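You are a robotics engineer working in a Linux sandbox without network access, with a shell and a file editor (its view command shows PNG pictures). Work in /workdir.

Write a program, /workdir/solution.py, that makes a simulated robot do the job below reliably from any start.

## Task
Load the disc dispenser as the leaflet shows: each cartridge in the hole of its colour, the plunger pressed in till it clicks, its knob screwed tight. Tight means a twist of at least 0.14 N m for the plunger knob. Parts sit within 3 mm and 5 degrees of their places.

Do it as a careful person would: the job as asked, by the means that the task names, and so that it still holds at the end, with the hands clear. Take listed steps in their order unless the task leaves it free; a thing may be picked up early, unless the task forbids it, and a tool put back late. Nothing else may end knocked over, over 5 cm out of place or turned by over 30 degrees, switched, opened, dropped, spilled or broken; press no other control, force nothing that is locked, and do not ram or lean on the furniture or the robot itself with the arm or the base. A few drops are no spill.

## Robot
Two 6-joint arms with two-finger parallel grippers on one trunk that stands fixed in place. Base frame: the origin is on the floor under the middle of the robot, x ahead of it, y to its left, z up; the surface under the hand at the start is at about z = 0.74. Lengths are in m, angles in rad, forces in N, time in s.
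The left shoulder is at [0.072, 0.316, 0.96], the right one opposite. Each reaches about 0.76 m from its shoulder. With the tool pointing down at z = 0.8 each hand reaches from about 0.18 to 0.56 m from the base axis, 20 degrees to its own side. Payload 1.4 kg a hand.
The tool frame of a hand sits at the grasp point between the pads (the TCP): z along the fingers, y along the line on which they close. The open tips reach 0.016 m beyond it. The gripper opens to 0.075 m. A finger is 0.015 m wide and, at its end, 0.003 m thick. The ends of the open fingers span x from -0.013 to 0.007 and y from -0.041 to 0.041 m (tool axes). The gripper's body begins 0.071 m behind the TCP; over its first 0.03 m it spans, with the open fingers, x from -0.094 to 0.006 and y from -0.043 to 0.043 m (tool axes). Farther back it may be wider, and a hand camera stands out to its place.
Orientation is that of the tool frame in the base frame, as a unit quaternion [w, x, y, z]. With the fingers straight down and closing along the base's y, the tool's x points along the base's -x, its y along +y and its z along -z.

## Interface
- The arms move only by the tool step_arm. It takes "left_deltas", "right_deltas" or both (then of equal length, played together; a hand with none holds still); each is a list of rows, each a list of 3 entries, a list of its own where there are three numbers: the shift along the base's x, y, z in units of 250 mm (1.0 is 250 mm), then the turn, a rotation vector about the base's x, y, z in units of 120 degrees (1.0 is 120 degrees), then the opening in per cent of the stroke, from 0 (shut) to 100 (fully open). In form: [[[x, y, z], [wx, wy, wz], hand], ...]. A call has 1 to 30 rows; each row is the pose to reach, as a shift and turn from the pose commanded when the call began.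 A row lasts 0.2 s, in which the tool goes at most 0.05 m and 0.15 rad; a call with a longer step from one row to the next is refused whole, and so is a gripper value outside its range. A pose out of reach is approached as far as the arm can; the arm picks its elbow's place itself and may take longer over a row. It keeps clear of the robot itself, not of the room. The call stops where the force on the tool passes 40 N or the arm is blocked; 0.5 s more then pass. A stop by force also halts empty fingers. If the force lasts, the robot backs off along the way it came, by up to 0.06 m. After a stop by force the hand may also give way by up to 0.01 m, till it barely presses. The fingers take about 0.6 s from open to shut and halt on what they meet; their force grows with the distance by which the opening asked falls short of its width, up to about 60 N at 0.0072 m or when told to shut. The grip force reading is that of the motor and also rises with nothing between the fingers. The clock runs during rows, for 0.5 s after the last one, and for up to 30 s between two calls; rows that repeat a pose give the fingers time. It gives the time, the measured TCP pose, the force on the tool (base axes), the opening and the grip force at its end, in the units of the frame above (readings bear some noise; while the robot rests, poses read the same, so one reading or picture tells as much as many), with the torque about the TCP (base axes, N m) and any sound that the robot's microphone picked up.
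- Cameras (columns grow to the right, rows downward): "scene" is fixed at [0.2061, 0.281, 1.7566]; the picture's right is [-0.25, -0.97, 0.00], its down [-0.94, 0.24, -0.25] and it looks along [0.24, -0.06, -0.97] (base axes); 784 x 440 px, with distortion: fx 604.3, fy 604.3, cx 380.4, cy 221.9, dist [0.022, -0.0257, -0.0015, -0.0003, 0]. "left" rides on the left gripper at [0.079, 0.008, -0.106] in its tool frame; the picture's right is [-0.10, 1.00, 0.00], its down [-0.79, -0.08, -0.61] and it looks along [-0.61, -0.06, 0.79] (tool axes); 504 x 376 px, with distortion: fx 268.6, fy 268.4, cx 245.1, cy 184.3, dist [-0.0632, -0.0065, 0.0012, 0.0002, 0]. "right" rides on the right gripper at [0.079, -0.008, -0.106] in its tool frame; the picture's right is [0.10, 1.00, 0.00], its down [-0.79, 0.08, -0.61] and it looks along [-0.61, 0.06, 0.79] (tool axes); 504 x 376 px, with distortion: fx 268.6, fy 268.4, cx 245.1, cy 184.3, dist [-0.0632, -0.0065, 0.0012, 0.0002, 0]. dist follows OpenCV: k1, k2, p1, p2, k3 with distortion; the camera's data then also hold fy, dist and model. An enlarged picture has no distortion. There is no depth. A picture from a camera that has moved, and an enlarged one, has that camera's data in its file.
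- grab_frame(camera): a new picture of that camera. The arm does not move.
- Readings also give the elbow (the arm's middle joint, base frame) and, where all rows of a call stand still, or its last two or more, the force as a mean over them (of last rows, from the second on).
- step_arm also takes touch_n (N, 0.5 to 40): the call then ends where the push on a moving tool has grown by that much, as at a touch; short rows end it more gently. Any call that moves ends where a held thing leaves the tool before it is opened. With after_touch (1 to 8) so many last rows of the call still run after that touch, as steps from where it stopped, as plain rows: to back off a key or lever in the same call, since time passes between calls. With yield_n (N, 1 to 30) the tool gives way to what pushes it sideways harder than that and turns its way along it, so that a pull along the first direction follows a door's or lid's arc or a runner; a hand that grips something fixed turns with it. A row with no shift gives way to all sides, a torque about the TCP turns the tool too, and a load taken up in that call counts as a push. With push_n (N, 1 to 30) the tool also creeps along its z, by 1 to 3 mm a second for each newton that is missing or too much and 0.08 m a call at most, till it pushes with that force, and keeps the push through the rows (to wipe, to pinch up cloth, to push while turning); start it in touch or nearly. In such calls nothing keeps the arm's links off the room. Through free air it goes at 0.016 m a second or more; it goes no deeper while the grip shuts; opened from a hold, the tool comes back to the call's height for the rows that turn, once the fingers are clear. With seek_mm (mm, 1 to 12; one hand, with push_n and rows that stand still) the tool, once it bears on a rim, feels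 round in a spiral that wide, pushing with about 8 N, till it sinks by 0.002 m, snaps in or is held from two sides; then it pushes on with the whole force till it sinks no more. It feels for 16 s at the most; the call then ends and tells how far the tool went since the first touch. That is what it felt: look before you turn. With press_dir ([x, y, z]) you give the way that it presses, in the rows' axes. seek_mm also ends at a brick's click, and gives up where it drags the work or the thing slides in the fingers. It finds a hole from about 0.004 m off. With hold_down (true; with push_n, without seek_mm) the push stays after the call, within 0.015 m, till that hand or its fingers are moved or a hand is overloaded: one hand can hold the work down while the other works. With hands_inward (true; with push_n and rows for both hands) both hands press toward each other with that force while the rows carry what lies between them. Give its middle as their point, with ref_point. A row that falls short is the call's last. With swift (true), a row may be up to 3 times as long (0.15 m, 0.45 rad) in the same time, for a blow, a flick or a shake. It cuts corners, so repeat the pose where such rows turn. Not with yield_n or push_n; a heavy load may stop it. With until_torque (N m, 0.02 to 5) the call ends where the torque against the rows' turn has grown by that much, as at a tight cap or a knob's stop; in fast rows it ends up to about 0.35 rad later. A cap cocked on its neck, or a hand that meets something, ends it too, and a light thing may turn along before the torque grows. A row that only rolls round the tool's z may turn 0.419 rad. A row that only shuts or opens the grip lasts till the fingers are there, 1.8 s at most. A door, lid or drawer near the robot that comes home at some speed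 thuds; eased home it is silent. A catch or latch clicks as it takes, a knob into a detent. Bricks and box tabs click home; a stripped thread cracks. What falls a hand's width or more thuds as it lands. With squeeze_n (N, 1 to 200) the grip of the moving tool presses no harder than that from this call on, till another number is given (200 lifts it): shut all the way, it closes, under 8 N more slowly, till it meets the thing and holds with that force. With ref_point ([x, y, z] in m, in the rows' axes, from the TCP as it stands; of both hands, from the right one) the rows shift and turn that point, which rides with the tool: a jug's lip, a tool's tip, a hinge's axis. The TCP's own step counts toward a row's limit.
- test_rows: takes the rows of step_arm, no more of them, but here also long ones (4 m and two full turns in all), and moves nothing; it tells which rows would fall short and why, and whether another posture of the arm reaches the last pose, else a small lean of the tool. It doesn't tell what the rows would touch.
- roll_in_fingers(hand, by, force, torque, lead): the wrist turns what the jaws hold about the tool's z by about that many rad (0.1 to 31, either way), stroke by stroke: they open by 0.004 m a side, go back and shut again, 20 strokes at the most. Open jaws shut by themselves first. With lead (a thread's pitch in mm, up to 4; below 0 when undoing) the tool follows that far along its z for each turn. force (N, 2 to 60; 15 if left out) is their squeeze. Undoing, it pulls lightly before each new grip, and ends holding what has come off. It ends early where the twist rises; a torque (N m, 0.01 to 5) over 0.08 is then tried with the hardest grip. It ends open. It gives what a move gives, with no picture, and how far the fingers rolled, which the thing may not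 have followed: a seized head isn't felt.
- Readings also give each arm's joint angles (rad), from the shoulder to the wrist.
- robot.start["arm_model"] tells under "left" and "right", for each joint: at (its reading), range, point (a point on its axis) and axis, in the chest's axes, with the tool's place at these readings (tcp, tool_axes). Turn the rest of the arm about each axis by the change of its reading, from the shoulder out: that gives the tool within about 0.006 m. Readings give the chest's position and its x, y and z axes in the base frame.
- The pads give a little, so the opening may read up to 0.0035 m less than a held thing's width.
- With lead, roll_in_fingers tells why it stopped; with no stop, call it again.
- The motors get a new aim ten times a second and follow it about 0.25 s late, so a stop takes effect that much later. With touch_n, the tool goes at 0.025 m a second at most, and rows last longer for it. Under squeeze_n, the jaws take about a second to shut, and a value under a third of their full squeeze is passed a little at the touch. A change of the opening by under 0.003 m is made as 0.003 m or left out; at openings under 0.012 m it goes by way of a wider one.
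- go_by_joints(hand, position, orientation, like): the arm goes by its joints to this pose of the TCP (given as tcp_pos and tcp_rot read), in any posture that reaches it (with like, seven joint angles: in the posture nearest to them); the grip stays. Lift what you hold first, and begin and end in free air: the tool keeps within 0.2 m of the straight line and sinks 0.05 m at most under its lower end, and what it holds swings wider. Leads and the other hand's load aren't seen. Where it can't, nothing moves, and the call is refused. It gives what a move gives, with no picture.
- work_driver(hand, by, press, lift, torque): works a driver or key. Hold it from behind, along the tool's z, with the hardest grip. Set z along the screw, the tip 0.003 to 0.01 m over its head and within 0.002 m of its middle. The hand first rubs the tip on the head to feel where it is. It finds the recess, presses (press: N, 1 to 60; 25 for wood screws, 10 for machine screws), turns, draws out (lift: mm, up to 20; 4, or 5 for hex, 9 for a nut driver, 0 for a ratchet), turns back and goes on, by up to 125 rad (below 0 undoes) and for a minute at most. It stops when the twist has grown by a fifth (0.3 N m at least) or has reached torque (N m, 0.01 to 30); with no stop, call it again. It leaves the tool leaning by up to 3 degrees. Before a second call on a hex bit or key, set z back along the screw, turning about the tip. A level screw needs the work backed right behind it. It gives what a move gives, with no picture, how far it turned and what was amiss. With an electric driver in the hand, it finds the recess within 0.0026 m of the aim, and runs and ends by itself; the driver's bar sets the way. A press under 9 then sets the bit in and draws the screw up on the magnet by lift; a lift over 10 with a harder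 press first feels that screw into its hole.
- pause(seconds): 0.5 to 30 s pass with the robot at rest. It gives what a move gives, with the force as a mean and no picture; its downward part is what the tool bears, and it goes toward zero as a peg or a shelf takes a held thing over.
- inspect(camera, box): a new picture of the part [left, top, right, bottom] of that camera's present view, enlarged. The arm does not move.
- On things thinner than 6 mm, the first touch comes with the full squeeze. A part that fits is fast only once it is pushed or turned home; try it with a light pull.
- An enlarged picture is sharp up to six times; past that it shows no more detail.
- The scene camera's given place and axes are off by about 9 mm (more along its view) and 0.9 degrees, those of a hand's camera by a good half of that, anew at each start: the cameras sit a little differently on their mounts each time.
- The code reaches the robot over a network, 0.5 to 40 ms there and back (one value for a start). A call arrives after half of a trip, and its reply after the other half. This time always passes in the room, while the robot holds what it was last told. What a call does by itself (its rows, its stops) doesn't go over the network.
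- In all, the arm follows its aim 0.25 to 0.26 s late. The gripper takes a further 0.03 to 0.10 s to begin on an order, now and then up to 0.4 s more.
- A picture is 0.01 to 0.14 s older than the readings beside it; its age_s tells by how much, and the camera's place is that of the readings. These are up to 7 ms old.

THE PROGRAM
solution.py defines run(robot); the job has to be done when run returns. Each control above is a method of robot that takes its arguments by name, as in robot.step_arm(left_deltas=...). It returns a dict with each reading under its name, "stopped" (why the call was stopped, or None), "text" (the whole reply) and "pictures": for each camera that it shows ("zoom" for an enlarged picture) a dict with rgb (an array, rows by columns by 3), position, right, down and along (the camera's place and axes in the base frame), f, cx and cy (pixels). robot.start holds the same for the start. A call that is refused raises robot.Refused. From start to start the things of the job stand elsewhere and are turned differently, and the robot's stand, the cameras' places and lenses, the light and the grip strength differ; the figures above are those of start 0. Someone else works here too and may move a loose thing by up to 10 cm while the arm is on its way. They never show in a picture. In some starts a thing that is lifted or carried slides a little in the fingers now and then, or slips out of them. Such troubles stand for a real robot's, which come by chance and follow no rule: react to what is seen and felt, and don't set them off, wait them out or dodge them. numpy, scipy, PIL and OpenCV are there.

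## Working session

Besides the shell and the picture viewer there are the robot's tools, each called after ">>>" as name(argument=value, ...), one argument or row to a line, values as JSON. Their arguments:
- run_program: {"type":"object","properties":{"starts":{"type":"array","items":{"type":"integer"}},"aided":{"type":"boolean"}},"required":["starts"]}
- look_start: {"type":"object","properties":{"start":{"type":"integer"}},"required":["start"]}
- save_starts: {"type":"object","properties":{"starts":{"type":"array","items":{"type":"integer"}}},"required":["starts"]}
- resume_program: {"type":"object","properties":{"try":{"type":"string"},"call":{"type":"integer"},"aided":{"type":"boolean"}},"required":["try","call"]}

Start 0 reads:
clock: 0.0
left_tcp_pos: [0.1916, 0.5266, 0.9881]
left_tcp_rot: [-0.001, -0.005, 1.0, 0.002]
left_wrist_force: [0.2, 0.5, -0.4]
left_moment: [0.03, -0.01, 0.02]
left_width: 0.075
left_finger_force: 0.0
left_joint angles: [-0.911, 0.054, 0.0, 1.74, 1.346, 1.574, -0.901]
left_elbow: [0.081, 0.327, 1.2239]
right_tcp_pos: [0.2693, -0.0041, 0.9912]
right_tcp_rot: [-0.003, -0.01, 1.0, 0.005]
right_wrist_force: [-0.7, -0.4, 0.3]
right_moment: [-0.01, -0.02, 0.0]
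right_width: 0.075
right_finger_force: 0.0
right_joint angles: [0.86, 0.469, 0.0, 1.197, 1.471, 1.56, 0.841]
right_elbow: [0.1511, -0.194, 1.195]
chest position: [-0.0001, -0.0002, 0.9599]
chest axes: [[1.0, 0.0, 0.0], [0.0, 1.0, 0.0], [0.0, 0.0, 1.0]]
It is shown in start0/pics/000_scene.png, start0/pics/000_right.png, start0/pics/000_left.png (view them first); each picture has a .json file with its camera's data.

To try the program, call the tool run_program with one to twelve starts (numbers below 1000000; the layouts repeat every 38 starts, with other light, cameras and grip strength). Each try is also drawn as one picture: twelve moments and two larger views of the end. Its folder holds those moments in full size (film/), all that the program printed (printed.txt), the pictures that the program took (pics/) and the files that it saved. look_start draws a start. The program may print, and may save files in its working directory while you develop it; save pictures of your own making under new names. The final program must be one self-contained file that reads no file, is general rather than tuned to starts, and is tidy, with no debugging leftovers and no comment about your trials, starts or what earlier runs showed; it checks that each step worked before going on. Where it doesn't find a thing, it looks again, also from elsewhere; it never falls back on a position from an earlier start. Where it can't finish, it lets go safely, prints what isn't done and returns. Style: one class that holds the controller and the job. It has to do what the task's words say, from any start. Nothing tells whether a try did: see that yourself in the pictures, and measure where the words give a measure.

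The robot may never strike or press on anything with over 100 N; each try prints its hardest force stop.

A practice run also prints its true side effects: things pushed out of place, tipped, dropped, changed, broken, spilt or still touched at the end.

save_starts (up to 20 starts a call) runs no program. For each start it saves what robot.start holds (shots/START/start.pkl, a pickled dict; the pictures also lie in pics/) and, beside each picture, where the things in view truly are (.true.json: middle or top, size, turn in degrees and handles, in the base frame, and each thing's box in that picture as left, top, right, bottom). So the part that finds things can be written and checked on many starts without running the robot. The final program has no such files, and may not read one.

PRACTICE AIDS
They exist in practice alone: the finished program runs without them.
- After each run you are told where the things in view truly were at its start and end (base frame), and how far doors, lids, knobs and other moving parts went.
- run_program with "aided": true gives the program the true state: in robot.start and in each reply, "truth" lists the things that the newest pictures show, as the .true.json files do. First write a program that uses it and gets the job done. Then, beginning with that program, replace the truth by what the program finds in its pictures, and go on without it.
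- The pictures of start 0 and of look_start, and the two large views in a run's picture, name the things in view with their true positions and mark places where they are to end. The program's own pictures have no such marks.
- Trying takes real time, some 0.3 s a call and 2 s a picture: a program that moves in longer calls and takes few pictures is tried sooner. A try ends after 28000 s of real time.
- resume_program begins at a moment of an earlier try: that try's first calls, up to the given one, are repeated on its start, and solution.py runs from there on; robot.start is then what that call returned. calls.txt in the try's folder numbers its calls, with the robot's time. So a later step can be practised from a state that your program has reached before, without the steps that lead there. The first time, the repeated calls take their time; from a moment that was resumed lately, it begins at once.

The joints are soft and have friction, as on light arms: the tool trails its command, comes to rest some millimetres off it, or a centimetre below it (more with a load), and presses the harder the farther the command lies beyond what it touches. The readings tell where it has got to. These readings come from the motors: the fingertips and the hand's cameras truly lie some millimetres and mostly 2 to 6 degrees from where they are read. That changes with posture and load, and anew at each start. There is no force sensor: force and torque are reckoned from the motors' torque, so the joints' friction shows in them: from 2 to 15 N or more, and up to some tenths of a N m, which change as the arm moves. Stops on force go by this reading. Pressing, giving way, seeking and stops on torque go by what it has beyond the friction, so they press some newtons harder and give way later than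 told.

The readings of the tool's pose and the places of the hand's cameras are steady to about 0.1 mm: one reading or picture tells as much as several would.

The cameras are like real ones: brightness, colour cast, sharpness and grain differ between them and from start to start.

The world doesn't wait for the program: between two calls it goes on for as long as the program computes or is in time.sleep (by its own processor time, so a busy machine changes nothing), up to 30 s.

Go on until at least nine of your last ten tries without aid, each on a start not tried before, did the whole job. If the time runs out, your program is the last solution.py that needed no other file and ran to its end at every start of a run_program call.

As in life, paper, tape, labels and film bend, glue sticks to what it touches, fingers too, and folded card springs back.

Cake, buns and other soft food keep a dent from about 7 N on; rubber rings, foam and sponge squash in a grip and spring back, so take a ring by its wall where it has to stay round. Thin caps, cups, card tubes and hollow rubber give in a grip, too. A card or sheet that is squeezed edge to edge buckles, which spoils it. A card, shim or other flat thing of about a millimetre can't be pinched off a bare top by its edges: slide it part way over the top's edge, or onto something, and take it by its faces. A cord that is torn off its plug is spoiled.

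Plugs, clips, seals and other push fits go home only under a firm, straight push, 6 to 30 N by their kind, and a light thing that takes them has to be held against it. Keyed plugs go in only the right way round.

```bash
cd /workdir; ls -laR . | head -50; cat start0/pics/*.json; nproc; free -g; python3 -V; pip list 2>/dev/null
```

```text
.:
total 16
drwxr-xr-x  4 agent agent 4096 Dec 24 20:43 .
drwxr-xr-x 22 root  root  4096 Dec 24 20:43 ..
drwxr-xr-x  2 agent agent 4096 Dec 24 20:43 pics
drwxr-xr-x  3 agent agent 4096 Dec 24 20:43 start0

./pics:
total 8
drwxr-xr-x 2 agent agent 4096 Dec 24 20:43 .
drwxr-xr-x 4 agent agent 4096 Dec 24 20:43 ..

./start0:
total 12
drwxr-xr-x 3 agent agent 4096 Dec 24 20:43 .
drwxr-xr-x 4 agent agent 4096 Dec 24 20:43 ..
drwxr-xr-x 2 agent agent 4096 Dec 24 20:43 pics

./start0/pics:
total 928
drwxr-xr-x 2 agent agent   4096 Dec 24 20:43 .
drwxr-xr-x 3 agent agent   4096 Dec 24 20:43 ..
-rw-r--r-- 1 agent agent    278 Jan  1  1970 000_left.json
-rw-r--r-- 1 agent agent 219046 Jan  1  1970 000_left.png
-rw-r--r-- 1 agent agent    276 Jan  1  1970 000_right.json
-rw-r--r-- 1 agent agent 269025 Jan  1  1970 000_right.png
-rw-r--r-- 1 agent agent    276 Jan  1  1970 000_scene.json
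-rw-r--r-- 1 agent agent 434318 Jan  1  1970 000_scene.png
{"position": [0.1126, 0.5332, 1.0945], "right": [0.0862, 0.9963, 0.0053], "down": [0.7901, -0.0716, 0.6087], "along": [0.6068, -0.0482, -0.7934], "f": 268.6, "cx": 245.1, "cy": 184.3, "fy": 268.4, "dist": [-0.0632, -0.0065, 0.0012, 0.0002, 0], "model": "radial", "age_s": 0.037}{"position": [0.1899, -0.0136, 1.0985], "right": [-0.1172, 0.993, 0.0114], "down": [0.7899, 0.0863, 0.6071], "along": [0.6019, 0.0802, -0.7946], "f": 268.6, "cx": 245.1, "cy": 184.3, "fy": 268.4, "dist": [-0.0632, -0.0065, 0.0012, 0.0002, 0], "model": "radial", "age_s": 0.05}{"position": [0.2061, 0.281, 1.7566], "right": [-0.2451, -0.9695, 0.0], "down": [-0.9385, 0.2373, -0.2509], "along": [0.2432, -0.0615, -0.968], "f": 604.3, "cx": 380.4, "cy": 221.9, "fy": 604.3, "dist": [0.022, -0.0257, -0.0015, -0.0003, 0], "model": "radial", "age_s": 0.065}2
               total        used        free      shared  buff/cache   available
Mem:               3           0           3           0           0           3
Swap:              0           0           0
Python 3.13.15
```

View /workdir/start0/pics/000_scene.png

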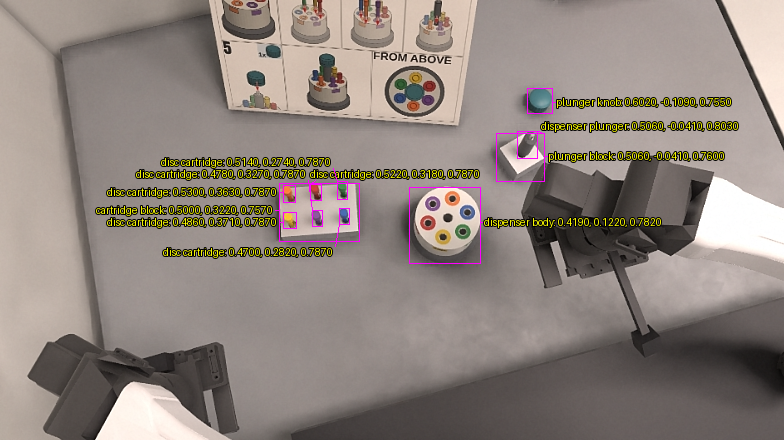

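View /workdir/start0/pics/000_right.png

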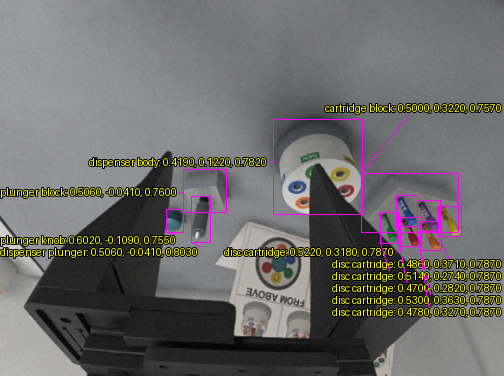

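View /workdir/start0/pics/000_left.png

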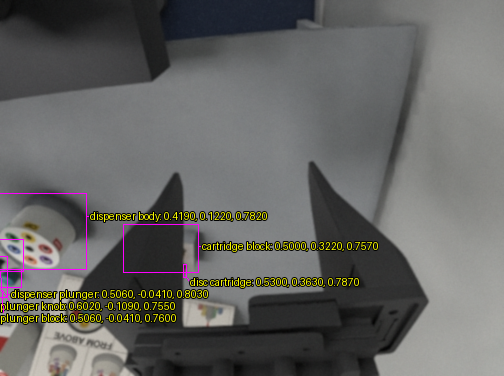

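>>> save_starts(
  starts=[0,1,2,3,4,5,6,7,8,9,10,11,12,13,14,15,16,17,18,19],
)

```text
shots/0: start.pkl, pics/000_scene.true.json, pics/000_right.true.json, pics/000_left.true.json
shots/1: start.pkl, pics/000_scene.true.json, pics/000_right.true.json, pics/000_left.true.json
shots/2: start.pkl, pics/000_scene.true.json, pics/000_right.true.json, pics/000_left.true.json
shots/3: start.pkl, pics/000_scene.true.json, pics/000_right.true.json, pics/000_left.true.json
shots/4: start.pkl, pics/000_scene.true.json, pics/000_right.true.json, pics/000_left.true.json
shots/5: start.pkl, pics/000_scene.true.json, pics/000_right.true.json, pics/000_left.true.json
shots/6: start.pkl, pics/000_scene.true.json, pics/000_right.true.json, pics/000_left.true.json
shots/7: start.pkl, pics/000_scene.true.json, pics/000_right.true.json, pics/000_left.true.json
shots/8: start.pkl, pics/000_scene.true.json, pics/000_right.true.json, pics/000_left.true.json
shots/9: start.pkl, pics/000_scene.true.json, pics/000_right.true.json, pics/000_left.true.json
shots/10: start.pkl, pics/000_scene.true.json, pics/000_right.true.json, pics/000_left.true.json
shots/11: start.pkl, pics/000_scene.true.json, pics/000_right.true.json, pics/000_left.true.json
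shots/12: start.pkl, pics/000_scene.true.json, pics/000_right.true.json, pics/000_left.true.json
shots/13: start.pkl, pics/000_scene.true.json, pics/000_right.true.json, pics/000_left.true.json
shots/14: start.pkl, pics/000_scene.true.json, pics/000_right.true.json, pics/000_left.true.json
shots/15: start.pkl, pics/000_scene.true.json, pics/000_right.true.json, pics/000_left.true.json
shots/16: start.pkl, pics/000_scene.true.json, pics/000_right.true.json, pics/000_left.true.json
shots/17: start.pkl, pics/000_scene.true.json, pics/000_right.true.json, pics/000_left.true.json
shots/18: start.pkl, pics/000_scene.true.json, pics/000_right.true.json, pics/000_left.true.json
shots/19: start.pkl, pics/000_scene.true.json, pics/000_right.true.json, pics/000_left.true.json
```

>>> look_start(
  start=1,
)

```text
clock: 0.0
left_tcp_pos: [0.2572, 0.4696, 0.9877]
left_tcp_rot: [-0.004, -0.006, 1.0, 0.003]
left_wrist_force: [0.0, -0.2, -0.2]
left_moment: [0.03, -0.01, -0.01]
left_width: 0.075
left_finger_force: 0.1
left_joint angles: [-0.609, 0.089, 0.0, 1.702, 1.353, 1.581, -0.597]
left_elbow: [0.0959, 0.3249, 1.2232]
right_tcp_pos: [0.2674, -0.4547, 0.9882]
right_tcp_rot: [-0.001, 0.005, 1.0, -0.003]
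right_wrist_force: [0.9, 0.4, 0.5]
right_moment: [-0.01, -0.03, 0.02]
right_width: 0.075
right_finger_force: 0.1
right_joint angles: [-0.55, 0.087, 0.0, 1.702, 1.351, 1.576, -0.539]
right_elbow: [0.0969, -0.3231, 1.223]
chest position: [0.0001, 0.0001, 0.9598]
chest axes: [[1.0, 0.0, 0.0], [0.0, 1.0, 0.0], [0.0, 0.0, 1.0]]
pictures: runs/002_start1/pics/000_scene.png, runs/002_start1/pics/000_right.png, runs/002_start1/pics/000_left.png
```

```bash
cd /workdir; ls shots/0 shots/0/pics; cat shots/0/pics/000_scene.true.json; echo; python3 -c "
import pickle
d=pickle.load(open('shots/0/start.pkl','rb'))
for k,v in d.items():
    if k=='pictures':
        for c,p in v.items():
            print(c,{kk:(vv if kk!='rgb' else vv.shape) for kk,vv in p.items()})
    else: print(k,repr(v))
"; python3 -c "import numpy,scipy,cv2,PIL;print(numpy.__version__,scipy.__version__,cv2.__version__,PIL.__version__)"; python3 -c "import matplotlib"; which gcc g++
```

```text
shots/0:
pics
start.pkl

shots/0/pics:
000_left.json
000_left.png
000_left.true.json
000_right.json
000_right.png
000_right.true.json
000_scene.json
000_scene.png
000_scene.true.json
{"time_s": 0.0, "things": [{"name": "dispenser body", "centre": [0.419, 0.122, 0.782], "size": [0.12, 0.12, 0.085], "yaw": 61.0, "tilt": 0, "foot_top_z": [0.74, 0.825], "box": [409, 187, 480, 263]}, {"name": "disc cartridge", "centre": [0.522, 0.318, 0.787], "size": [0.014, 0.014, 0.084], "yaw": -100.0, "tilt": 0, "foot_top_z": [0.745, 0.829], "box": [310, 184, 321, 200]}, {"name": "disc cartridge", "centre": [0.486, 0.371, 0.787], "size": [0.014, 0.014, 0.084], "yaw": -100.0, "tilt": 0, "foot_top_z": [0.745, 0.829], "box": [283, 212, 296, 228]}, {"name": "disc cartridge", "centre": [0.514, 0.274, 0.787], "size": [0.014, 0.014, 0.084], "yaw":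 -100.0, "tilt": 0, "foot_top_z": [0.745, 0.829], "box": [337, 181, 347, 199]}, {"name": "disc cartridge", "centre": [0.47, 0.282, 0.787], "size": [0.014, 0.014, 0.084], "yaw": -100.0, "tilt": 0, "foot_top_z": [0.745, 0.829], "box": [339, 208, 349, 224]}, {"name": "disc cartridge", "centre": [0.53, 0.363, 0.787], "size": [0.014, 0.014, 0.084], "yaw": -100.0, "tilt": 0, "foot_top_z": [0.745, 0.829], "box": [283, 185, 295, 202]}, {"name": "disc cartridge", "centre": [0.478, 0.327, 0.787], "size": [0.014, 0.014, 0.084], "yaw": -100.0, "tilt": 0, "foot_top_z": [0.745, 0.829], "box": [312, 210, 322, 226]}, {"name": "dispenser plunger", "centre": [0.506, -0.041, 0.803], "size": [0.022, 0.022, 0.116], "yaw": -74.0, "tilt": 0, "foot_top_z": [0.745, 0.861], "box": [517, 131, 537, 158]}, {"name": "plunger knob", "centre": [0.602, -0.109, 0.755], "size": [0.04, 0.04, 0.031], "yaw": -24.0, "tilt": 0, "foot_top_z": [0.74, 0.771], "box": [527, 88, 552, 113]}, {"name": "plunger block", "centre": [0.506, -0.041, 0.76], "size": [0.055, 0.055, 0.04], "yaw": -74.0, "tilt": 0, "foot_top_z": [0.74, 0.78], "box": [496, 133, 544, 181]}, {"name": "cartridge block", "centre": [0.5, 0.322, 0.757], "size": [0.13, 0.085, 0.035], "yaw": -100.0, "tilt": 0, "foot_top_z": [0.74, 0.775], "box": [279, 183, 359, 241]}]}
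stopped None
text 'clock: 0.0\nleft_tcp_pos: [0.1916, 0.5266, 0.9881]\nleft_tcp_rot: [-0.001, -0.005, 1.0, 0.002]\nleft_wrist_force: [0.2, 0.5, -0.4]\nleft_moment: [0.03, -0.01, 0.02]\nleft_width: 0.075\nleft_finger_force: 0.0\nleft_joint angles: [-0.911, 0.054, 0.0, 1.74, 1.346, 1.574, -0.901]\nleft_elbow: [0.081, 0.327, 1.2239]\nright_tcp_pos: [0.2693, -0.0041, 0.9912]\nright_tcp_rot: [-0.003, -0.01, 1.0, 0.005]\nright_wrist_force: [-0.7, -0.4, 0.3]\nright_moment: [-0.01, -0.02, 0.0]\nright_width: 0.075\nright_finger_force: 0.0\nright_joint angles: [0.86, 0.469, 0.0, 1.197, 1.471, 1.56, 0.841]\nright_elbow: [0.1511, -0.194, 1.195]\nchest position: [-0.0001, -0.0002, 0.9599]\nchest axes: [[1.0, 0.0, 0.0], [0.0, 1.0, 0.0], [0.0, 0.0, 1.0]]'
clock 0.0
left_tcp_pos [0.1916, 0.5266, 0.9881]
left_tcp_rot [-0.001, -0.005, 1.0, 0.002]
left_wrist_force [0.2, 0.5, -0.4]
left_moment [0.03, -0.01, 0.02]
left_width 0.075
left_finger_force 0.0
left_joint angles [-0.911, 0.054, 0.0, 1.74, 1.346, 1.574, -0.901]
left_elbow [0.081, 0.327, 1.2239]
right_tcp_pos [0.2693, -0.0041, 0.9912]
right_tcp_rot [-0.003, -0.01, 1.0, 0.005]
right_wrist_force [-0.7, -0.4, 0.3]
right_moment [-0.01, -0.02, 0.0]
right_width 0.075
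right_finger_force 0.0
right_joint angles [0.86, 0.469, 0.0, 1.197, 1.471, 1.56, 0.841]
right_elbow [0.1511, -0.194, 1.195]
chest position [-0.0001, -0.0002, 0.9599]
chest axes [[1.0, 0.0, 0.0], [0.0, 1.0, 0.0], [0.0, 0.0, 1.0]]
scene {'position': array([0.2061, 0.281 , 1.7566]), 'right': array([-0.2451, -0.9695,  0.    ]), 'down': array([-0.9385,  0.2373, -0.2509]), 'along': array([ 0.2432, -0.0615, -0.968 ]), 'f': 604.3, 'cx': 380.4, 'cy': 221.9, 'fy': 604.3, 'dist': array([ 0.022 , -0.0257, -0.0015, -0.0003,  0.    ]), 'model': 'radial', 'age_s': 0.065, 'rgb': (440, 784, 3)}
right {'position': array([ 0.1899, -0.0136,  1.0985]), 'right': array([-0.1172,  0.993 ,  0.0114]), 'down': array([0.7899, 0.0863, 0.6071]), 'along': array([ 0.6019,  0.0802, -0.7946]), 'f': 268.6, 'cx': 245.1, 'cy': 184.3, 'fy': 268.4, 'dist': array([-0.0632, -0.0065,  0.0012,  0.0002,  0.    ]), 'model': 'radial', 'age_s': 0.05, 'rgb': (376, 504, 3)}
left {'position': array([0.1126, 0.5332, 1.0945]), 'right': array([0.0862, 0.9963, 0.0053]), 'down': array([ 0.7901, -0.0716,  0.6087]), 'along': array([ 0.6068, -0.0482, -0.7934]), 'f': 268.6, 'cx': 245.1, 'cy': 184.3, 'fy': 268.4, 'dist': array([-0.0632, -0.0065,  0.0012,  0.0002,  0.    ]), 'model': 'radial', 'age_s': 0.037, 'rgb': (376, 504, 3)}
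arm_model {'left': {'at': [-0.91036, 0.05393, 0.0, 1.73922, 1.346, 1.57499, -0.89972], 'range': [[-2.58309, 3.01942], [-1.53589, 2.05949], [0.0, 0.0], [0.03491, 3.05433], [-1.53589, 1.53589], [0.03491, 3.10669], [-2.05949, 2.05949]], 'point': [[0.06, 0.3, -0.0409], [0.0723, 0.3158, 0.0], [0.0723, 0.3158, 0.0], [0.081, 0.327, 0.2636], [0.2357, 0.5262, 0.2681], [0.26, 0.5576, 0.1942], [0.2357, 0.5265, 0.1588]], 'axis': [[0.0, 0.0, -1.0], [-0.7898, 0.6134, 0.0], [0.0, 0.0, 0.0], [-0.7898, 0.6134, 0.0], [-0.7898, 0.6134, 0.0], [0.6134, 0.7898, 0.0024], [0.0019, -0.0045, 1.0]], 'slides': [False, False, False, False, False, False, False], 'tcp': [0.1915, 0.5266, 0.0279], 'tool_axes': [[-0.9999, -0.0107, 0.0019], [-0.0106, 0.9999, 0.0045], [-0.0019, 0.0045, -1.0]]}, 'right': {'at': [0.85957, 0.47002, 0.0, 1.19712, 1.47096, 1.56032, 0.84038], 'range': [[-2.58309, 3.01942], [-1.53589, 2.05949], [0.0, 0.0], [0.03491, 3.05433], [-1.53589, 1.53589], [0.03491, 3.10669], [-2.05949, 2.05949]], 'point': [[0.06, -0.3, -0.0409], [0.073, -0.2848, 0.0], [0.073, -0.2848, 0.0], [0.1511, -0.1942, 0.2354], [0.314, -0.0051, 0.2715], [0.34, 0.025, 0.1976], [0.314, -0.0046, 0.1622]], 'axis': [[0.0, 0.0, 1.0], [-0.7576, 0.6527, 0.0], [0.0, 0.0, 0.0], [-0.7576, 0.6527, 0.0], [-0.7576, 0.6527, 0.0], [-0.6527, -0.7576, -0.0035], [-0.0057, 0.0095, -0.9999]], 'slides': [False, False, False, False, False, False, False], 'tcp': [0.2693, -0.0042, 0.0315], 'tool_axes': [[-0.9998, -0.0192, 0.0055], [-0.0191, 0.9998, 0.0096], [-0.0057, 0.0095, -0.9999]]}}
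2.3.5 1.16.1 4.12.0 12.3.0Traceback (most recent call last):
  File "<string>", line 1, in <module>
    import matplotlib
ModuleNotFoundError: No module named 'matplotlib'
which: no gcc in (/usr/local/sbin:/usr/local/bin:/usr/sbin:/usr/bin:/sbin:/bin)
which: no g++ in (/usr/local/sbin:/usr/local/bin:/usr/sbin:/usr/bin:/sbin:/bin)
```

View /workdir/runs/002_start1/pics/000_scene.png

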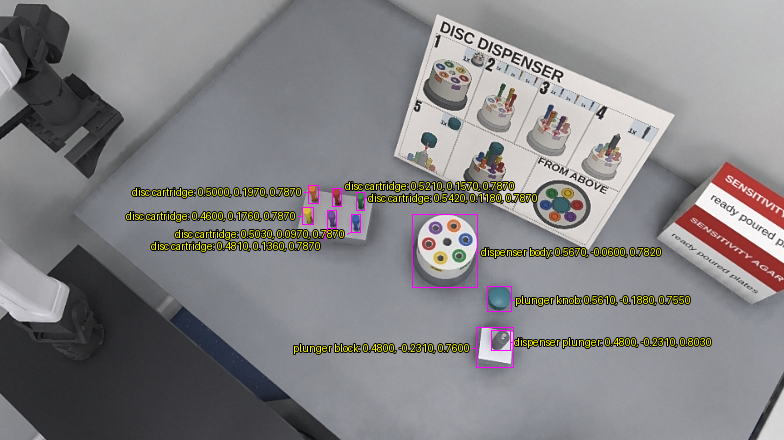

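>>> save_starts(
  starts=[20,21,22,23,24,25,26,27,28,29,30,31,32,33,34,35,36,37],
)

```text
shots/20: start.pkl, pics/000_scene.true.json, pics/000_right.true.json, pics/000_left.true.json
shots/21: start.pkl, pics/000_scene.true.json, pics/000_right.true.json, pics/000_left.true.json
shots/22: start.pkl, pics/000_scene.true.json, pics/000_right.true.json, pics/000_left.true.json
shots/23: start.pkl, pics/000_scene.true.json, pics/000_right.true.json, pics/000_left.true.json
shots/24: start.pkl, pics/000_scene.true.json, pics/000_right.true.json, pics/000_left.true.json
shots/25: start.pkl, pics/000_scene.true.json, pics/000_right.true.json, pics/000_left.true.json
shots/26: start.pkl, pics/000_scene.true.json, pics/000_right.true.json, pics/000_left.true.json
shots/27: start.pkl, pics/000_scene.true.json, pics/000_right.true.json, pics/000_left.true.json
shots/28: start.pkl, pics/000_scene.true.json, pics/000_right.true.json, pics/000_left.true.json
shots/29: start.pkl, pics/000_scene.true.json, pics/000_right.true.json, pics/000_left.true.json
shots/30: start.pkl, pics/000_scene.true.json, pics/000_right.true.json, pics/000_left.true.json
shots/31: start.pkl, pics/000_scene.true.json, pics/000_right.true.json, pics/000_left.true.json
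shots/32: start.pkl, pics/000_scene.true.json, pics/000_right.true.json, pics/000_left.true.json
shots/33: start.pkl, pics/000_scene.true.json, pics/000_right.true.json, pics/000_left.true.json
shots/34: start.pkl, pics/000_scene.true.json, pics/000_right.true.json, pics/000_left.true.json
shots/35: start.pkl, pics/000_scene.true.json, pics/000_right.true.json, pics/000_left.true.json
shots/36: start.pkl, pics/000_scene.true.json, pics/000_right.true.json, pics/000_left.true.json
shots/37: start.pkl, pics/000_scene.true.json, pics/000_right.true.json, pics/000_left.true.json
```

```bash
cd /workdir; mkdir -p dev v; cat > dev/sheet.py <<'E'
import pickle,json,numpy as np,cv2
for k in range(0,38,6):
    ims=[]
    for s in range(k,min(k+6,38)):
        d=pickle.load(open(f'shots/{s}/start.pkl','rb'))
        im=d['scene']['rgb'][:,:,::-1].copy()
        cv2.putText(im,str(s),(10,30),0,1,(0,0,255),2)
        ims.append(im)
    while len(ims)<6: ims.append(ims[0]*0)
    cv2.imwrite(f'v/sheet{k}.png',np.vstack([np.hstack(ims[i:i+2]) for i in (0,2,4)]))
for s in range(38):
    d=pickle.load(open(f'shots/{s}/start.pkl','rb'))
    t=json.load(open(f'shots/{s}/pics/000_scene.true.json'))['things']
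    o={}
    for x in t: o.setdefault(x['name'],[]).append(x)
    f=lambda n:(' '.join('%.3f'%c for c in o[n][0]['centre'][:2])+' y%4d'%o[n][0]['yaw']) if n in o else '-'
    print(s,'B',f('dispenser body'),o['dispenser body'][0]['foot_top_z'],'| CB',f('cartridge block'),len(o.get('disc cartridge',[])),'| P',f('dispenser plunger'),'| K',f('plunger knob'),'| cam',d['scene']['position'],round(d['scene']['f']),[n for n in o if n not in('dispenser body','cartridge block','disc cartridge','dispenser plunger','plunger knob','plunger block')])
E
python3 dev/sheet.py
```

```text
Traceback (most recent call last):
  File "/workdir/dev/sheet.py", line 6, in <module>
    im=d['scene']['rgb'][:,:,::-1].copy()
       ~^^^^^^^^^
KeyError: 'scene'
```

View /workdir/v/sheet0.png

```text
The path /workdir/v/sheet0.png does not exist. Please provide a valid path.
```

```bash
cd /workdir; sed -i "s/d\['scene'\]/d['pictures']['scene']/g" dev/sheet.py; python3 dev/sheet.py
```

```text
0 B 0.419 0.122 y  61 [0.74, 0.825] | CB 0.500 0.322 y-100 6 | P 0.506 -0.041 y -74 | K 0.602 -0.109 y -24 | cam [0.2061 0.281  1.7566] 604 []
1 B 0.567 -0.060 y 105 [0.74, 0.825] | CB - 6 | P 0.480 -0.231 y -62 | K 0.561 -0.188 y  33 | cam [ 0.2098 -0.2232  1.83  ] 604 []
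2 B 0.453 0.010 y 117 [0.74, 0.825] | CB 0.509 0.247 y -80 6 | P 0.455 -0.159 y-111 | K 0.520 -0.341 y 140 | cam [ 0.1118 -0.0534  1.7926] 604 []
3 B 0.436 -0.008 y-102 [0.74, 0.825] | CB 0.502 0.245 y -58 6 | P 0.538 -0.173 y -72 | K 0.429 -0.221 y  80 | cam [ 0.1863 -0.0761  1.7474] 604 []
4 B 0.448 -0.018 y 135 [0.74, 0.825] | CB - 6 | P 0.626 -0.203 y-128 | K 0.540 -0.188 y  69 | cam [0.0852 0.0756 2.167 ] 604 []
5 B 0.421 0.041 y -67 [0.74, 0.825] | CB 0.486 0.215 y -87 6 | P 0.450 -0.097 y -83 | K 0.483 -0.244 y  -2 | cam [ 0.3329 -0.6096  1.4083] 504 []
6 B 0.450 -0.039 y-178 [0.74, 0.825] | CB 0.488 0.189 y -57 6 | P 0.590 -0.115 y-121 | K 0.446 -0.173 y-155 | cam [0.2802 0.139  1.764 ] 507 []
7 B 0.484 0.044 y-174 [0.74, 0.825] | CB 0.481 0.241 y -77 6 | P 0.417 -0.179 y-126 | K 0.496 -0.272 y -40 | cam [ 0.2021 -0.0784  1.7871] 604 []
8 B 0.539 -0.075 y -26 [0.74, 0.825] | CB 0.491 0.160 y-120 6 | P 0.544 -0.235 y -83 | K 0.316 -0.124 y-115 | cam [ 0.2858 -0.171   1.6889] 604 []
9 B 0.406 -0.077 y -81 [0.74, 0.825] | CB 0.537 0.300 y-116 6 | P 0.524 -0.085 y -89 | K 0.559 0.081 y-110 | cam [0.2468 0.4052 1.7176] 546 []
10 B 0.377 -0.081 y  82 [0.74, 0.825] | CB 0.547 0.108 y-122 6 | P 0.542 -0.232 y -78 | K 0.433 -0.291 y 137 | cam [ 0.23   -0.1313  1.7415] 514 []
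11 B 0.439 0.047 y  74 [0.74, 0.825] | CB 0.495 0.215 y -65 6 | P 0.596 0.022 y-103 | K 0.592 -0.122 y 174 | cam [0.2691 0.0098 1.7028] 555 []
12 B 0.511 -0.010 y 164 [0.74, 0.825] | CB 0.453 0.178 y-117 6 | P 0.580 -0.182 y -72 | K 0.637 0.086 y -65 | cam [0.2131 0.3166 1.8146] 558 []
13 B 0.419 -0.104 y 179 [0.74, 0.825] | CB 0.420 0.115 y -52 6 | P 0.572 -0.280 y-111 | K 0.567 -0.046 y 177 | cam [-0.1596 -1.0548  1.1659] 604 []
14 B 0.490 -0.118 y -93 [0.74, 0.825] | CB 0.441 0.053 y -96 6 | P 0.494 -0.251 y -75 | K 0.579 0.015 y-124 | cam [ 0.2725 -0.3174  1.6808] 604 []
15 B 0.542 0.101 y  90 [0.74, 0.825] | CB - 6 | P 0.364 -0.056 y -89 | K 0.434 -0.211 y-138 | cam [0.223  0.0228 1.7892] 604 []
16 B 0.554 0.155 y-171 [0.74, 0.825] | CB - 6 | P 0.425 0.079 y -67 | K 0.478 -0.151 y-106 | cam [0.2361 0.2667 1.7876] 578 []
17 B 0.485 -0.061 y -30 [0.74, 0.825] | CB 0.460 0.147 y -59 6 | P 0.606 -0.199 y -51 | K 0.582 -0.310 y 159 | cam [0.0993 0.4629 1.6599] 439 []
18 B 0.548 0.102 y  33 [0.74, 0.825] | CB 0.496 0.335 y -95 6 | P 0.567 -0.036 y -70 | K 0.685 -0.105 y  84 | cam [0.1161 0.0245 1.8379] 604 []
19 B 0.490 0.001 y   9 [0.74, 0.825] | CB - 6 | P 0.358 -0.037 y-123 | K 0.483 -0.334 y-154 | cam [0.2132 0.15   1.828 ] 604 []
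20 B 0.565 -0.348 y  88 [0.74, 0.825] | CB 0.400 0.023 y-108 6 | P 0.393 -0.145 y-128 | K 0.528 -0.222 y   2 | cam [0.018  0.3922 1.6832] 604 []
21 B 0.384 0.031 y  -9 [0.74, 0.825] | CB 0.503 0.234 y -70 6 | P 0.413 -0.146 y -94 | K 0.348 -0.275 y -89 | cam [ 0.2908 -0.157   1.7236] 531 []
22 B 0.422 -0.075 y -45 [0.74, 0.825] | CB 0.532 0.131 y -57 6 | P 0.555 -0.264 y-109 | K 0.588 -0.137 y-102 | cam [ 0.2253 -0.1637  1.7108] 544 []
23 B 0.427 -0.118 y  23 [0.74, 0.825] | CB 0.467 0.088 y-103 6 | P 0.438 -0.270 y -61 | K 0.547 -0.059 y -97 | cam [ 0.2893 -0.199   1.6875] 579 []
24 B 0.505 0.040 y  98 [0.74, 0.825] | CB 0.453 0.223 y -79 6 | P 0.587 -0.118 y-117 | K 0.608 -0.263 y -19 | cam [0.2433 0.1214 1.8342] 526 []
25 B 0.533 0.098 y-101 [0.74, 0.825] | CB 0.373 0.122 y -76 6 | P 0.573 -0.114 y -85 | K 0.492 -0.055 y-125 | cam [-0.8266 -1.0886  2.1652] 604 []
26 B 0.537 -0.065 y -61 [0.74, 0.825] | CB 0.512 0.130 y -82 6 | P 0.583 -0.229 y -77 | K 0.358 -0.127 y 157 | cam [0.2234 0.0049 1.6756] 591 []
27 B 0.523 -0.020 y-169 [0.74, 0.825] | CB 0.379 0.129 y -79 6 | P 0.502 -0.205 y-124 | K 0.595 -0.314 y 129 | cam [ 0.1505 -0.1785  1.7425] 604 []
28 B 0.408 -0.127 y  25 [0.74, 0.825] | CB 0.548 0.100 y -77 6 | P 0.564 -0.314 y-125 | K 0.598 -0.148 y  27 | cam [ 0.1435 -0.1289  1.6924] 514 []
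29 B 0.577 -0.018 y  16 [0.74, 0.825] | CB 0.564 0.246 y-105 6 | P 0.456 -0.128 y -86 | K 0.451 -0.281 y -56 | cam [ 0.2595 -0.1712  1.6775] 487 []
30 B 0.574 0.092 y -96 [0.74, 0.825] | CB 0.467 0.262 y -63 6 | P 0.434 0.017 y-111 | K 0.605 -0.277 y -75 | cam [ 0.3047 -0.537   1.5724] 564 []
31 B 0.423 -0.019 y -66 [0.74, 0.825] | CB 0.548 0.247 y-127 6 | P 0.641 -0.121 y -73 | K 0.627 0.101 y-116 | cam [ 0.2795 -0.0736  1.7264] 500 []
32 B 0.388 0.045 y-167 [0.74, 0.825] | CB 0.566 0.129 y -95 6 | P 0.445 -0.191 y-125 | K 0.447 -0.334 y 176 | cam [ 0.1514 -0.1305  1.7281] 592 []
33 B 0.431 0.005 y-162 [0.74, 0.825] | CB 0.460 0.189 y -98 6 | P 0.432 -0.171 y -70 | K 0.612 -0.255 y -44 | cam [ 0.2385 -0.2165  1.7748] 604 []
34 B 0.358 -0.014 y -11 [0.74, 0.825] | CB 0.428 0.165 y-102 6 | P 0.437 -0.229 y-114 | K 0.527 -0.057 y 106 | cam [0.0113 0.0194 1.4683] 359 []
35 B 0.430 -0.062 y  73 [0.74, 0.825] | CB 0.430 0.142 y -90 6 | P 0.590 -0.224 y-103 | K 0.441 -0.178 y -95 | cam [ 0.2841 -0.1813  1.6987] 604 []
36 B 0.483 -0.023 y   8 [0.74, 0.825] | CB 0.451 0.141 y-104 6 | P 0.440 -0.220 y-101 | K 0.373 -0.041 y-172 | cam [0.1373 0.0481 1.7102] 604 []
37 B 0.476 -0.020 y  88 [0.74, 0.825] | CB - 6 | P 0.603 -0.164 y -89 | K 0.465 -0.302 y-161 | cam [ 0.1688 -0.136   1.8424] 489 []
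```

View /workdir/v/sheet0.png

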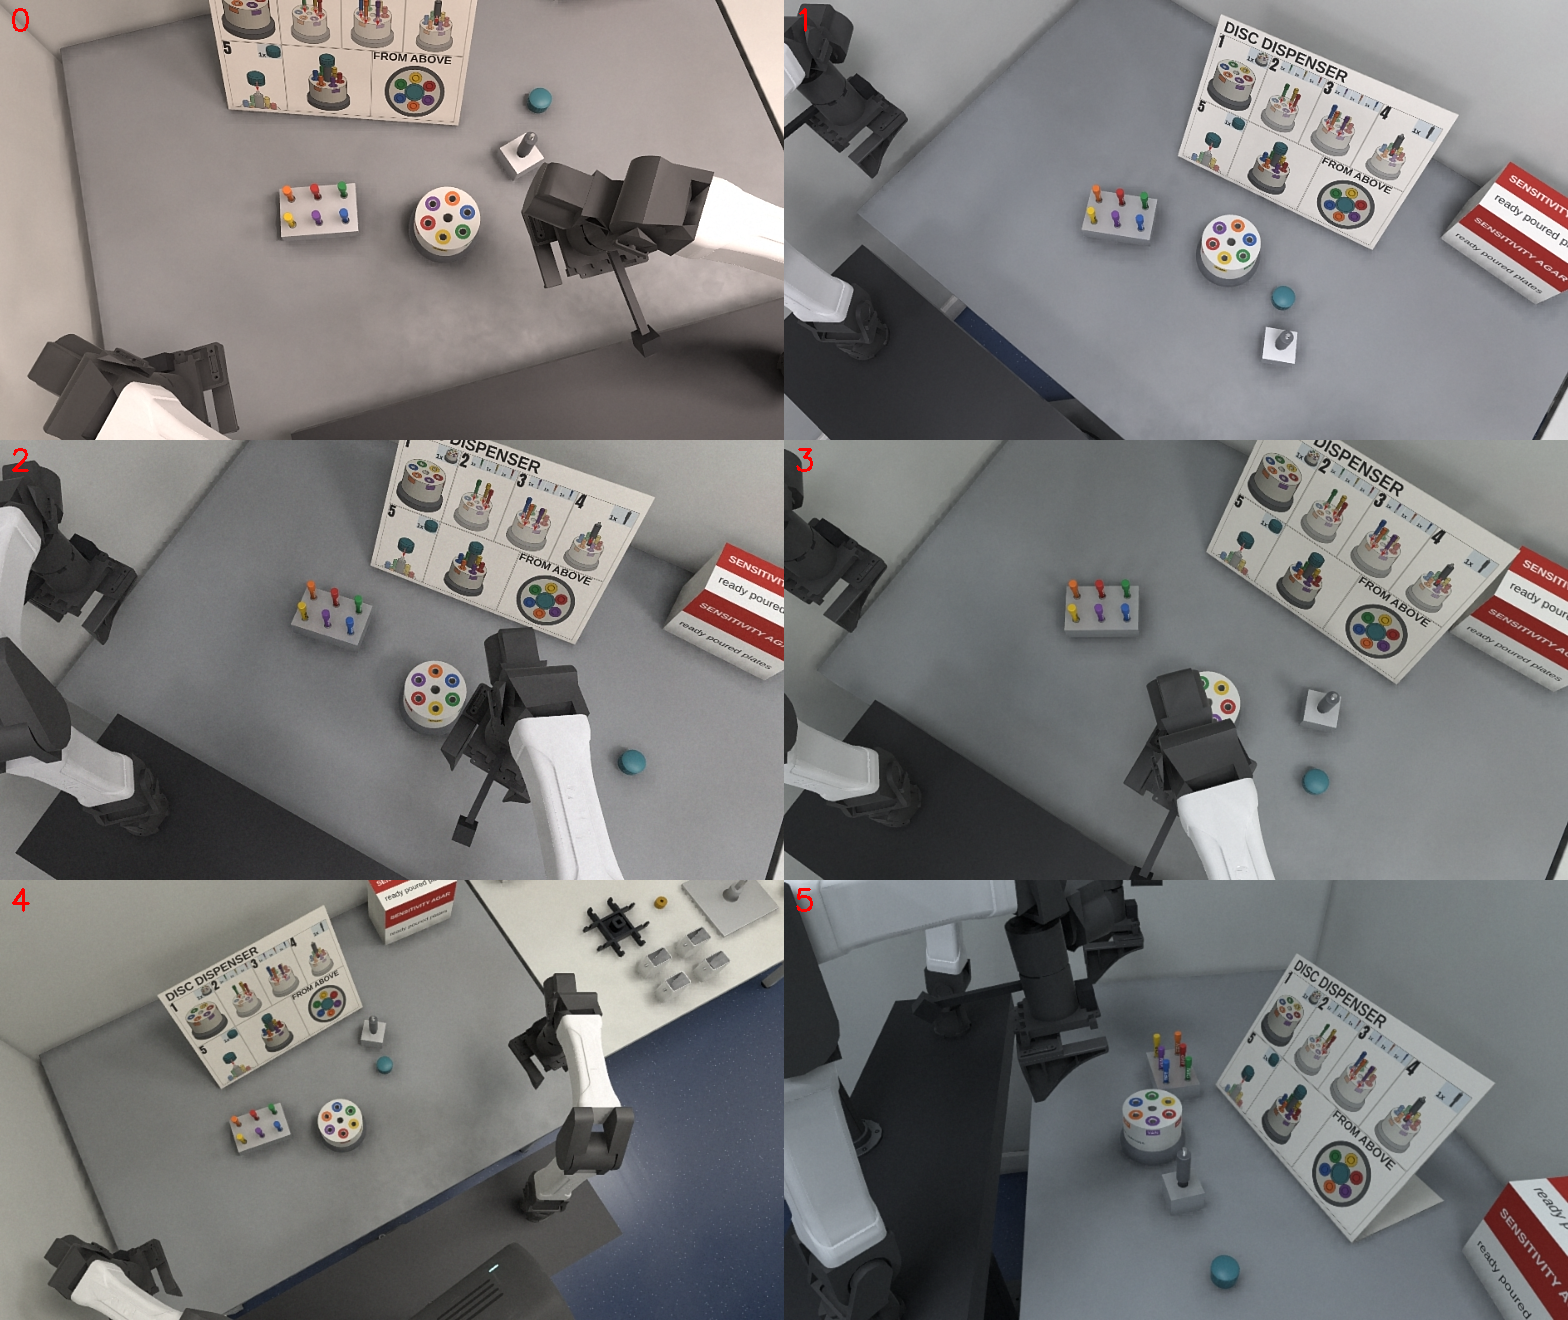

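View /workdir/v/sheet12.png

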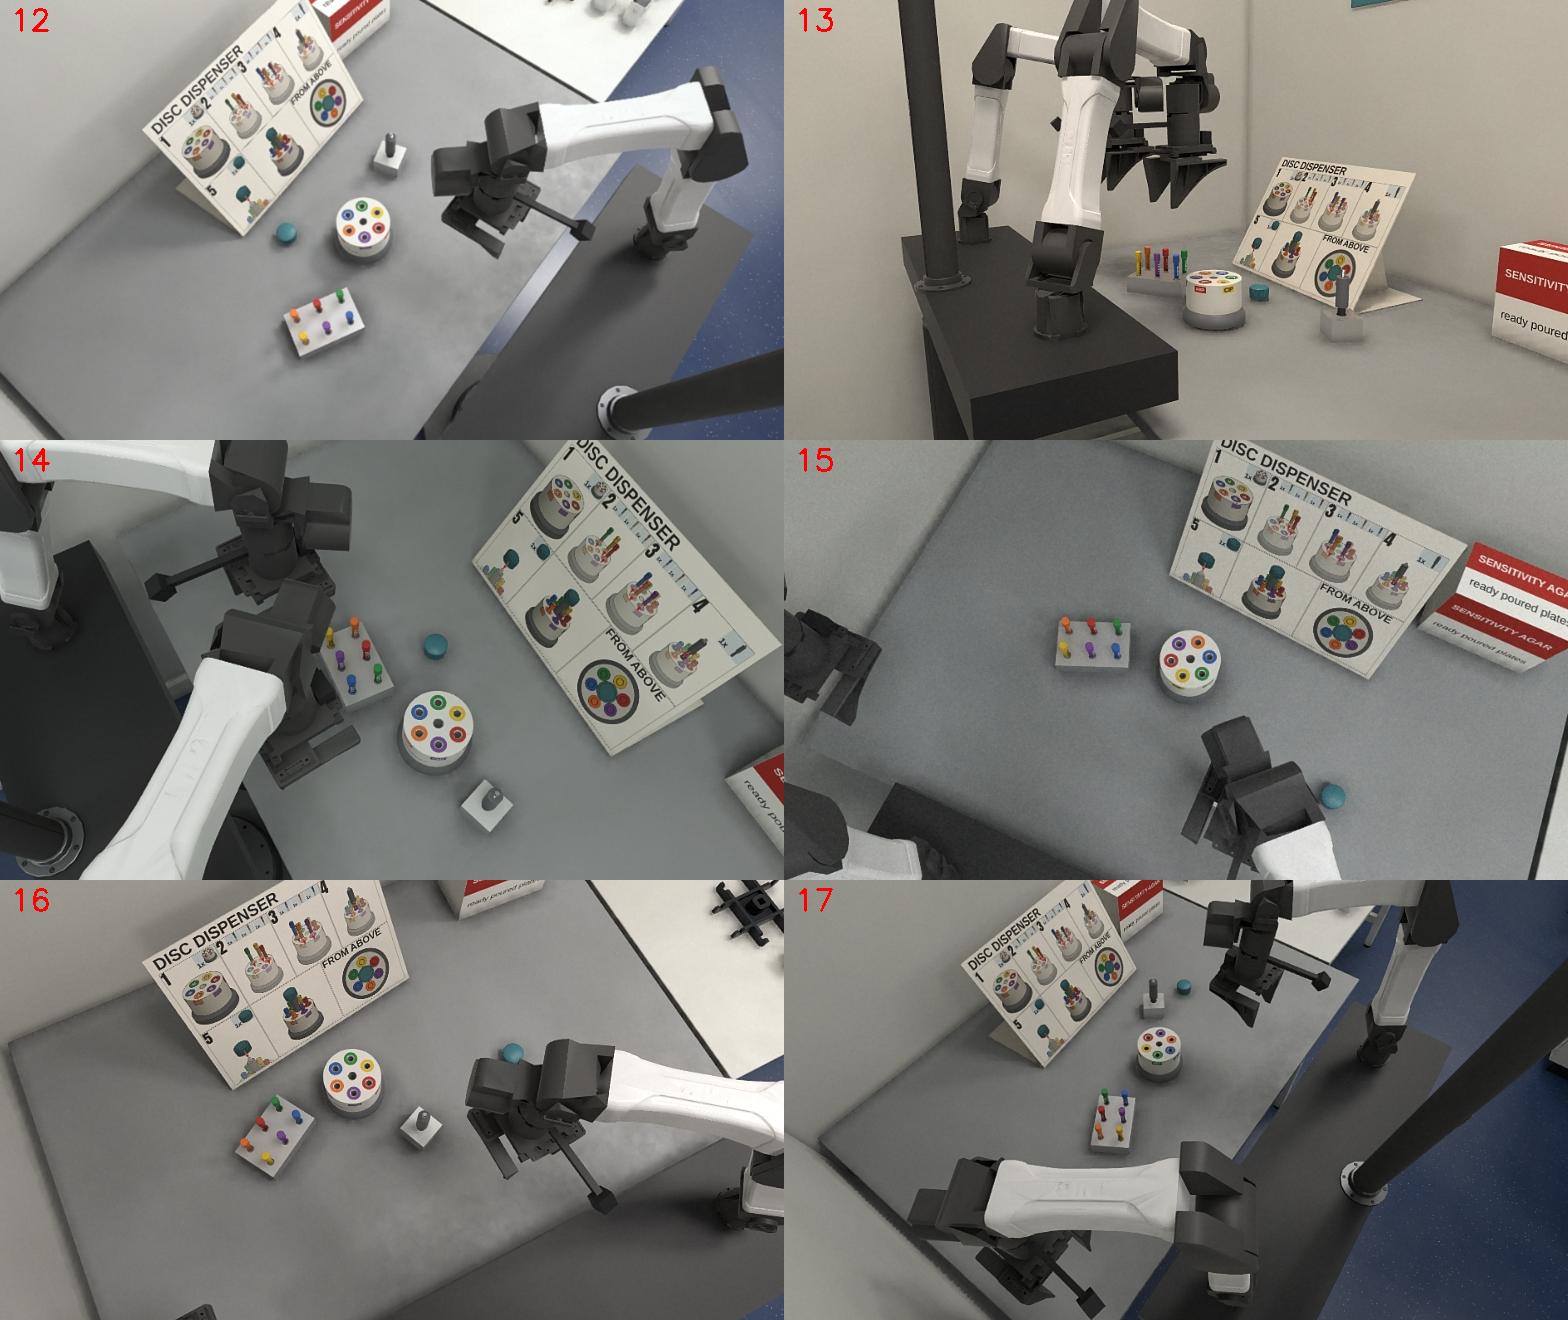

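View /workdir/v/sheet24.png

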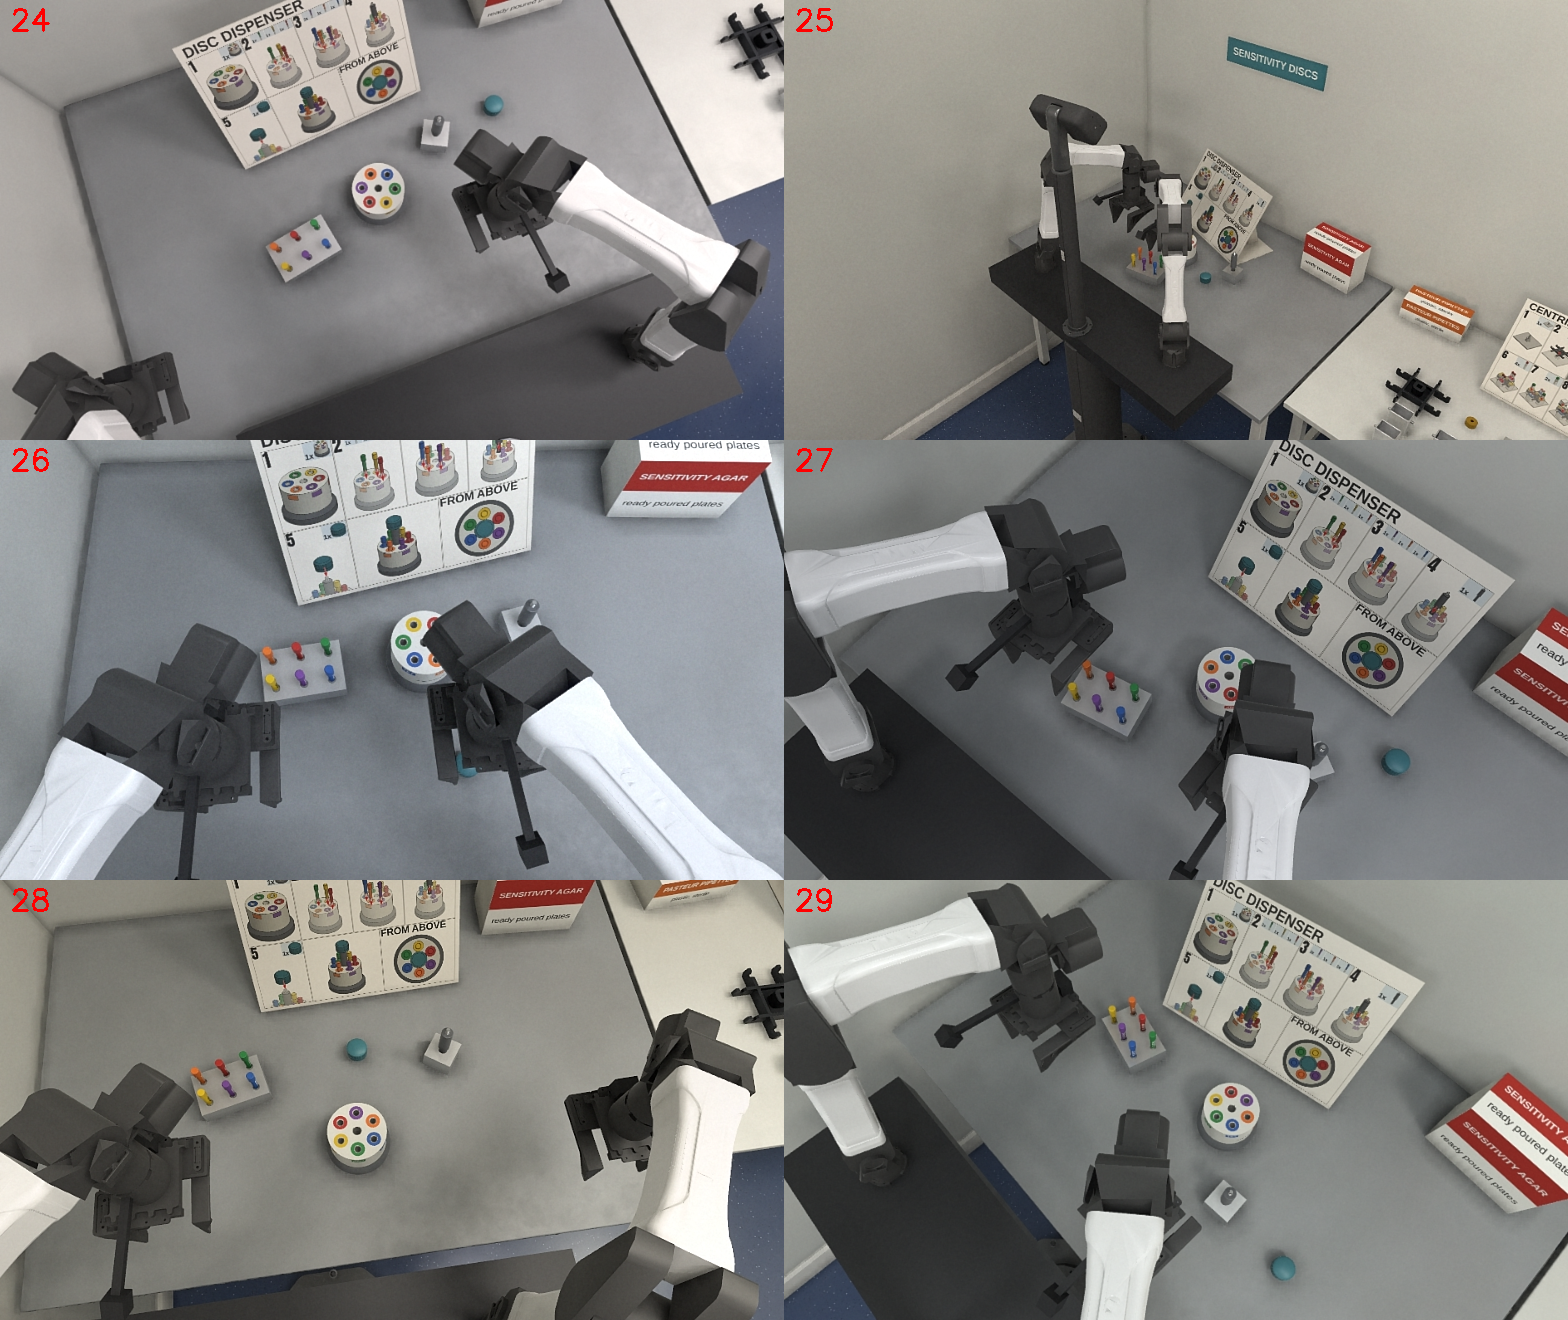

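```bash
cd /workdir; cat > solution.py <<'E'
import numpy as np, os, time
def run(robot):
    print(os.getcwd(), os.listdir('.'), [a for a in dir(robot) if not a.startswith('_')])
    t = robot.start['truth']
    print(t)
    th = t['things'] if isinstance(t, dict) and 'things' in t else t
    cam = robot.start['pictures']['scene']
    if cam['position'][2] > 1.5:
        for box in ([410,10,550,130],[530,40,680,180],[390,90,530,210],[500,140,640,260]):
            r = robot.inspect(camera='scene', box=box)
            print({k:(v if k!='rgb' else v.shape) for k,v in r['pictures']['zoom'].items()})
    else:
        for box in ([335,235,415,305],[390,255,495,335],[520,265,600,350],[450,150,640,320]):
            r = robot.inspect(camera='scene', box=box)
            print({k:(v if k!='rgb' else v.shape) for k,v in r['pictures']['zoom'].items()})
    print(r['text']); print(r.keys())
E
```

```text
(no output)
```

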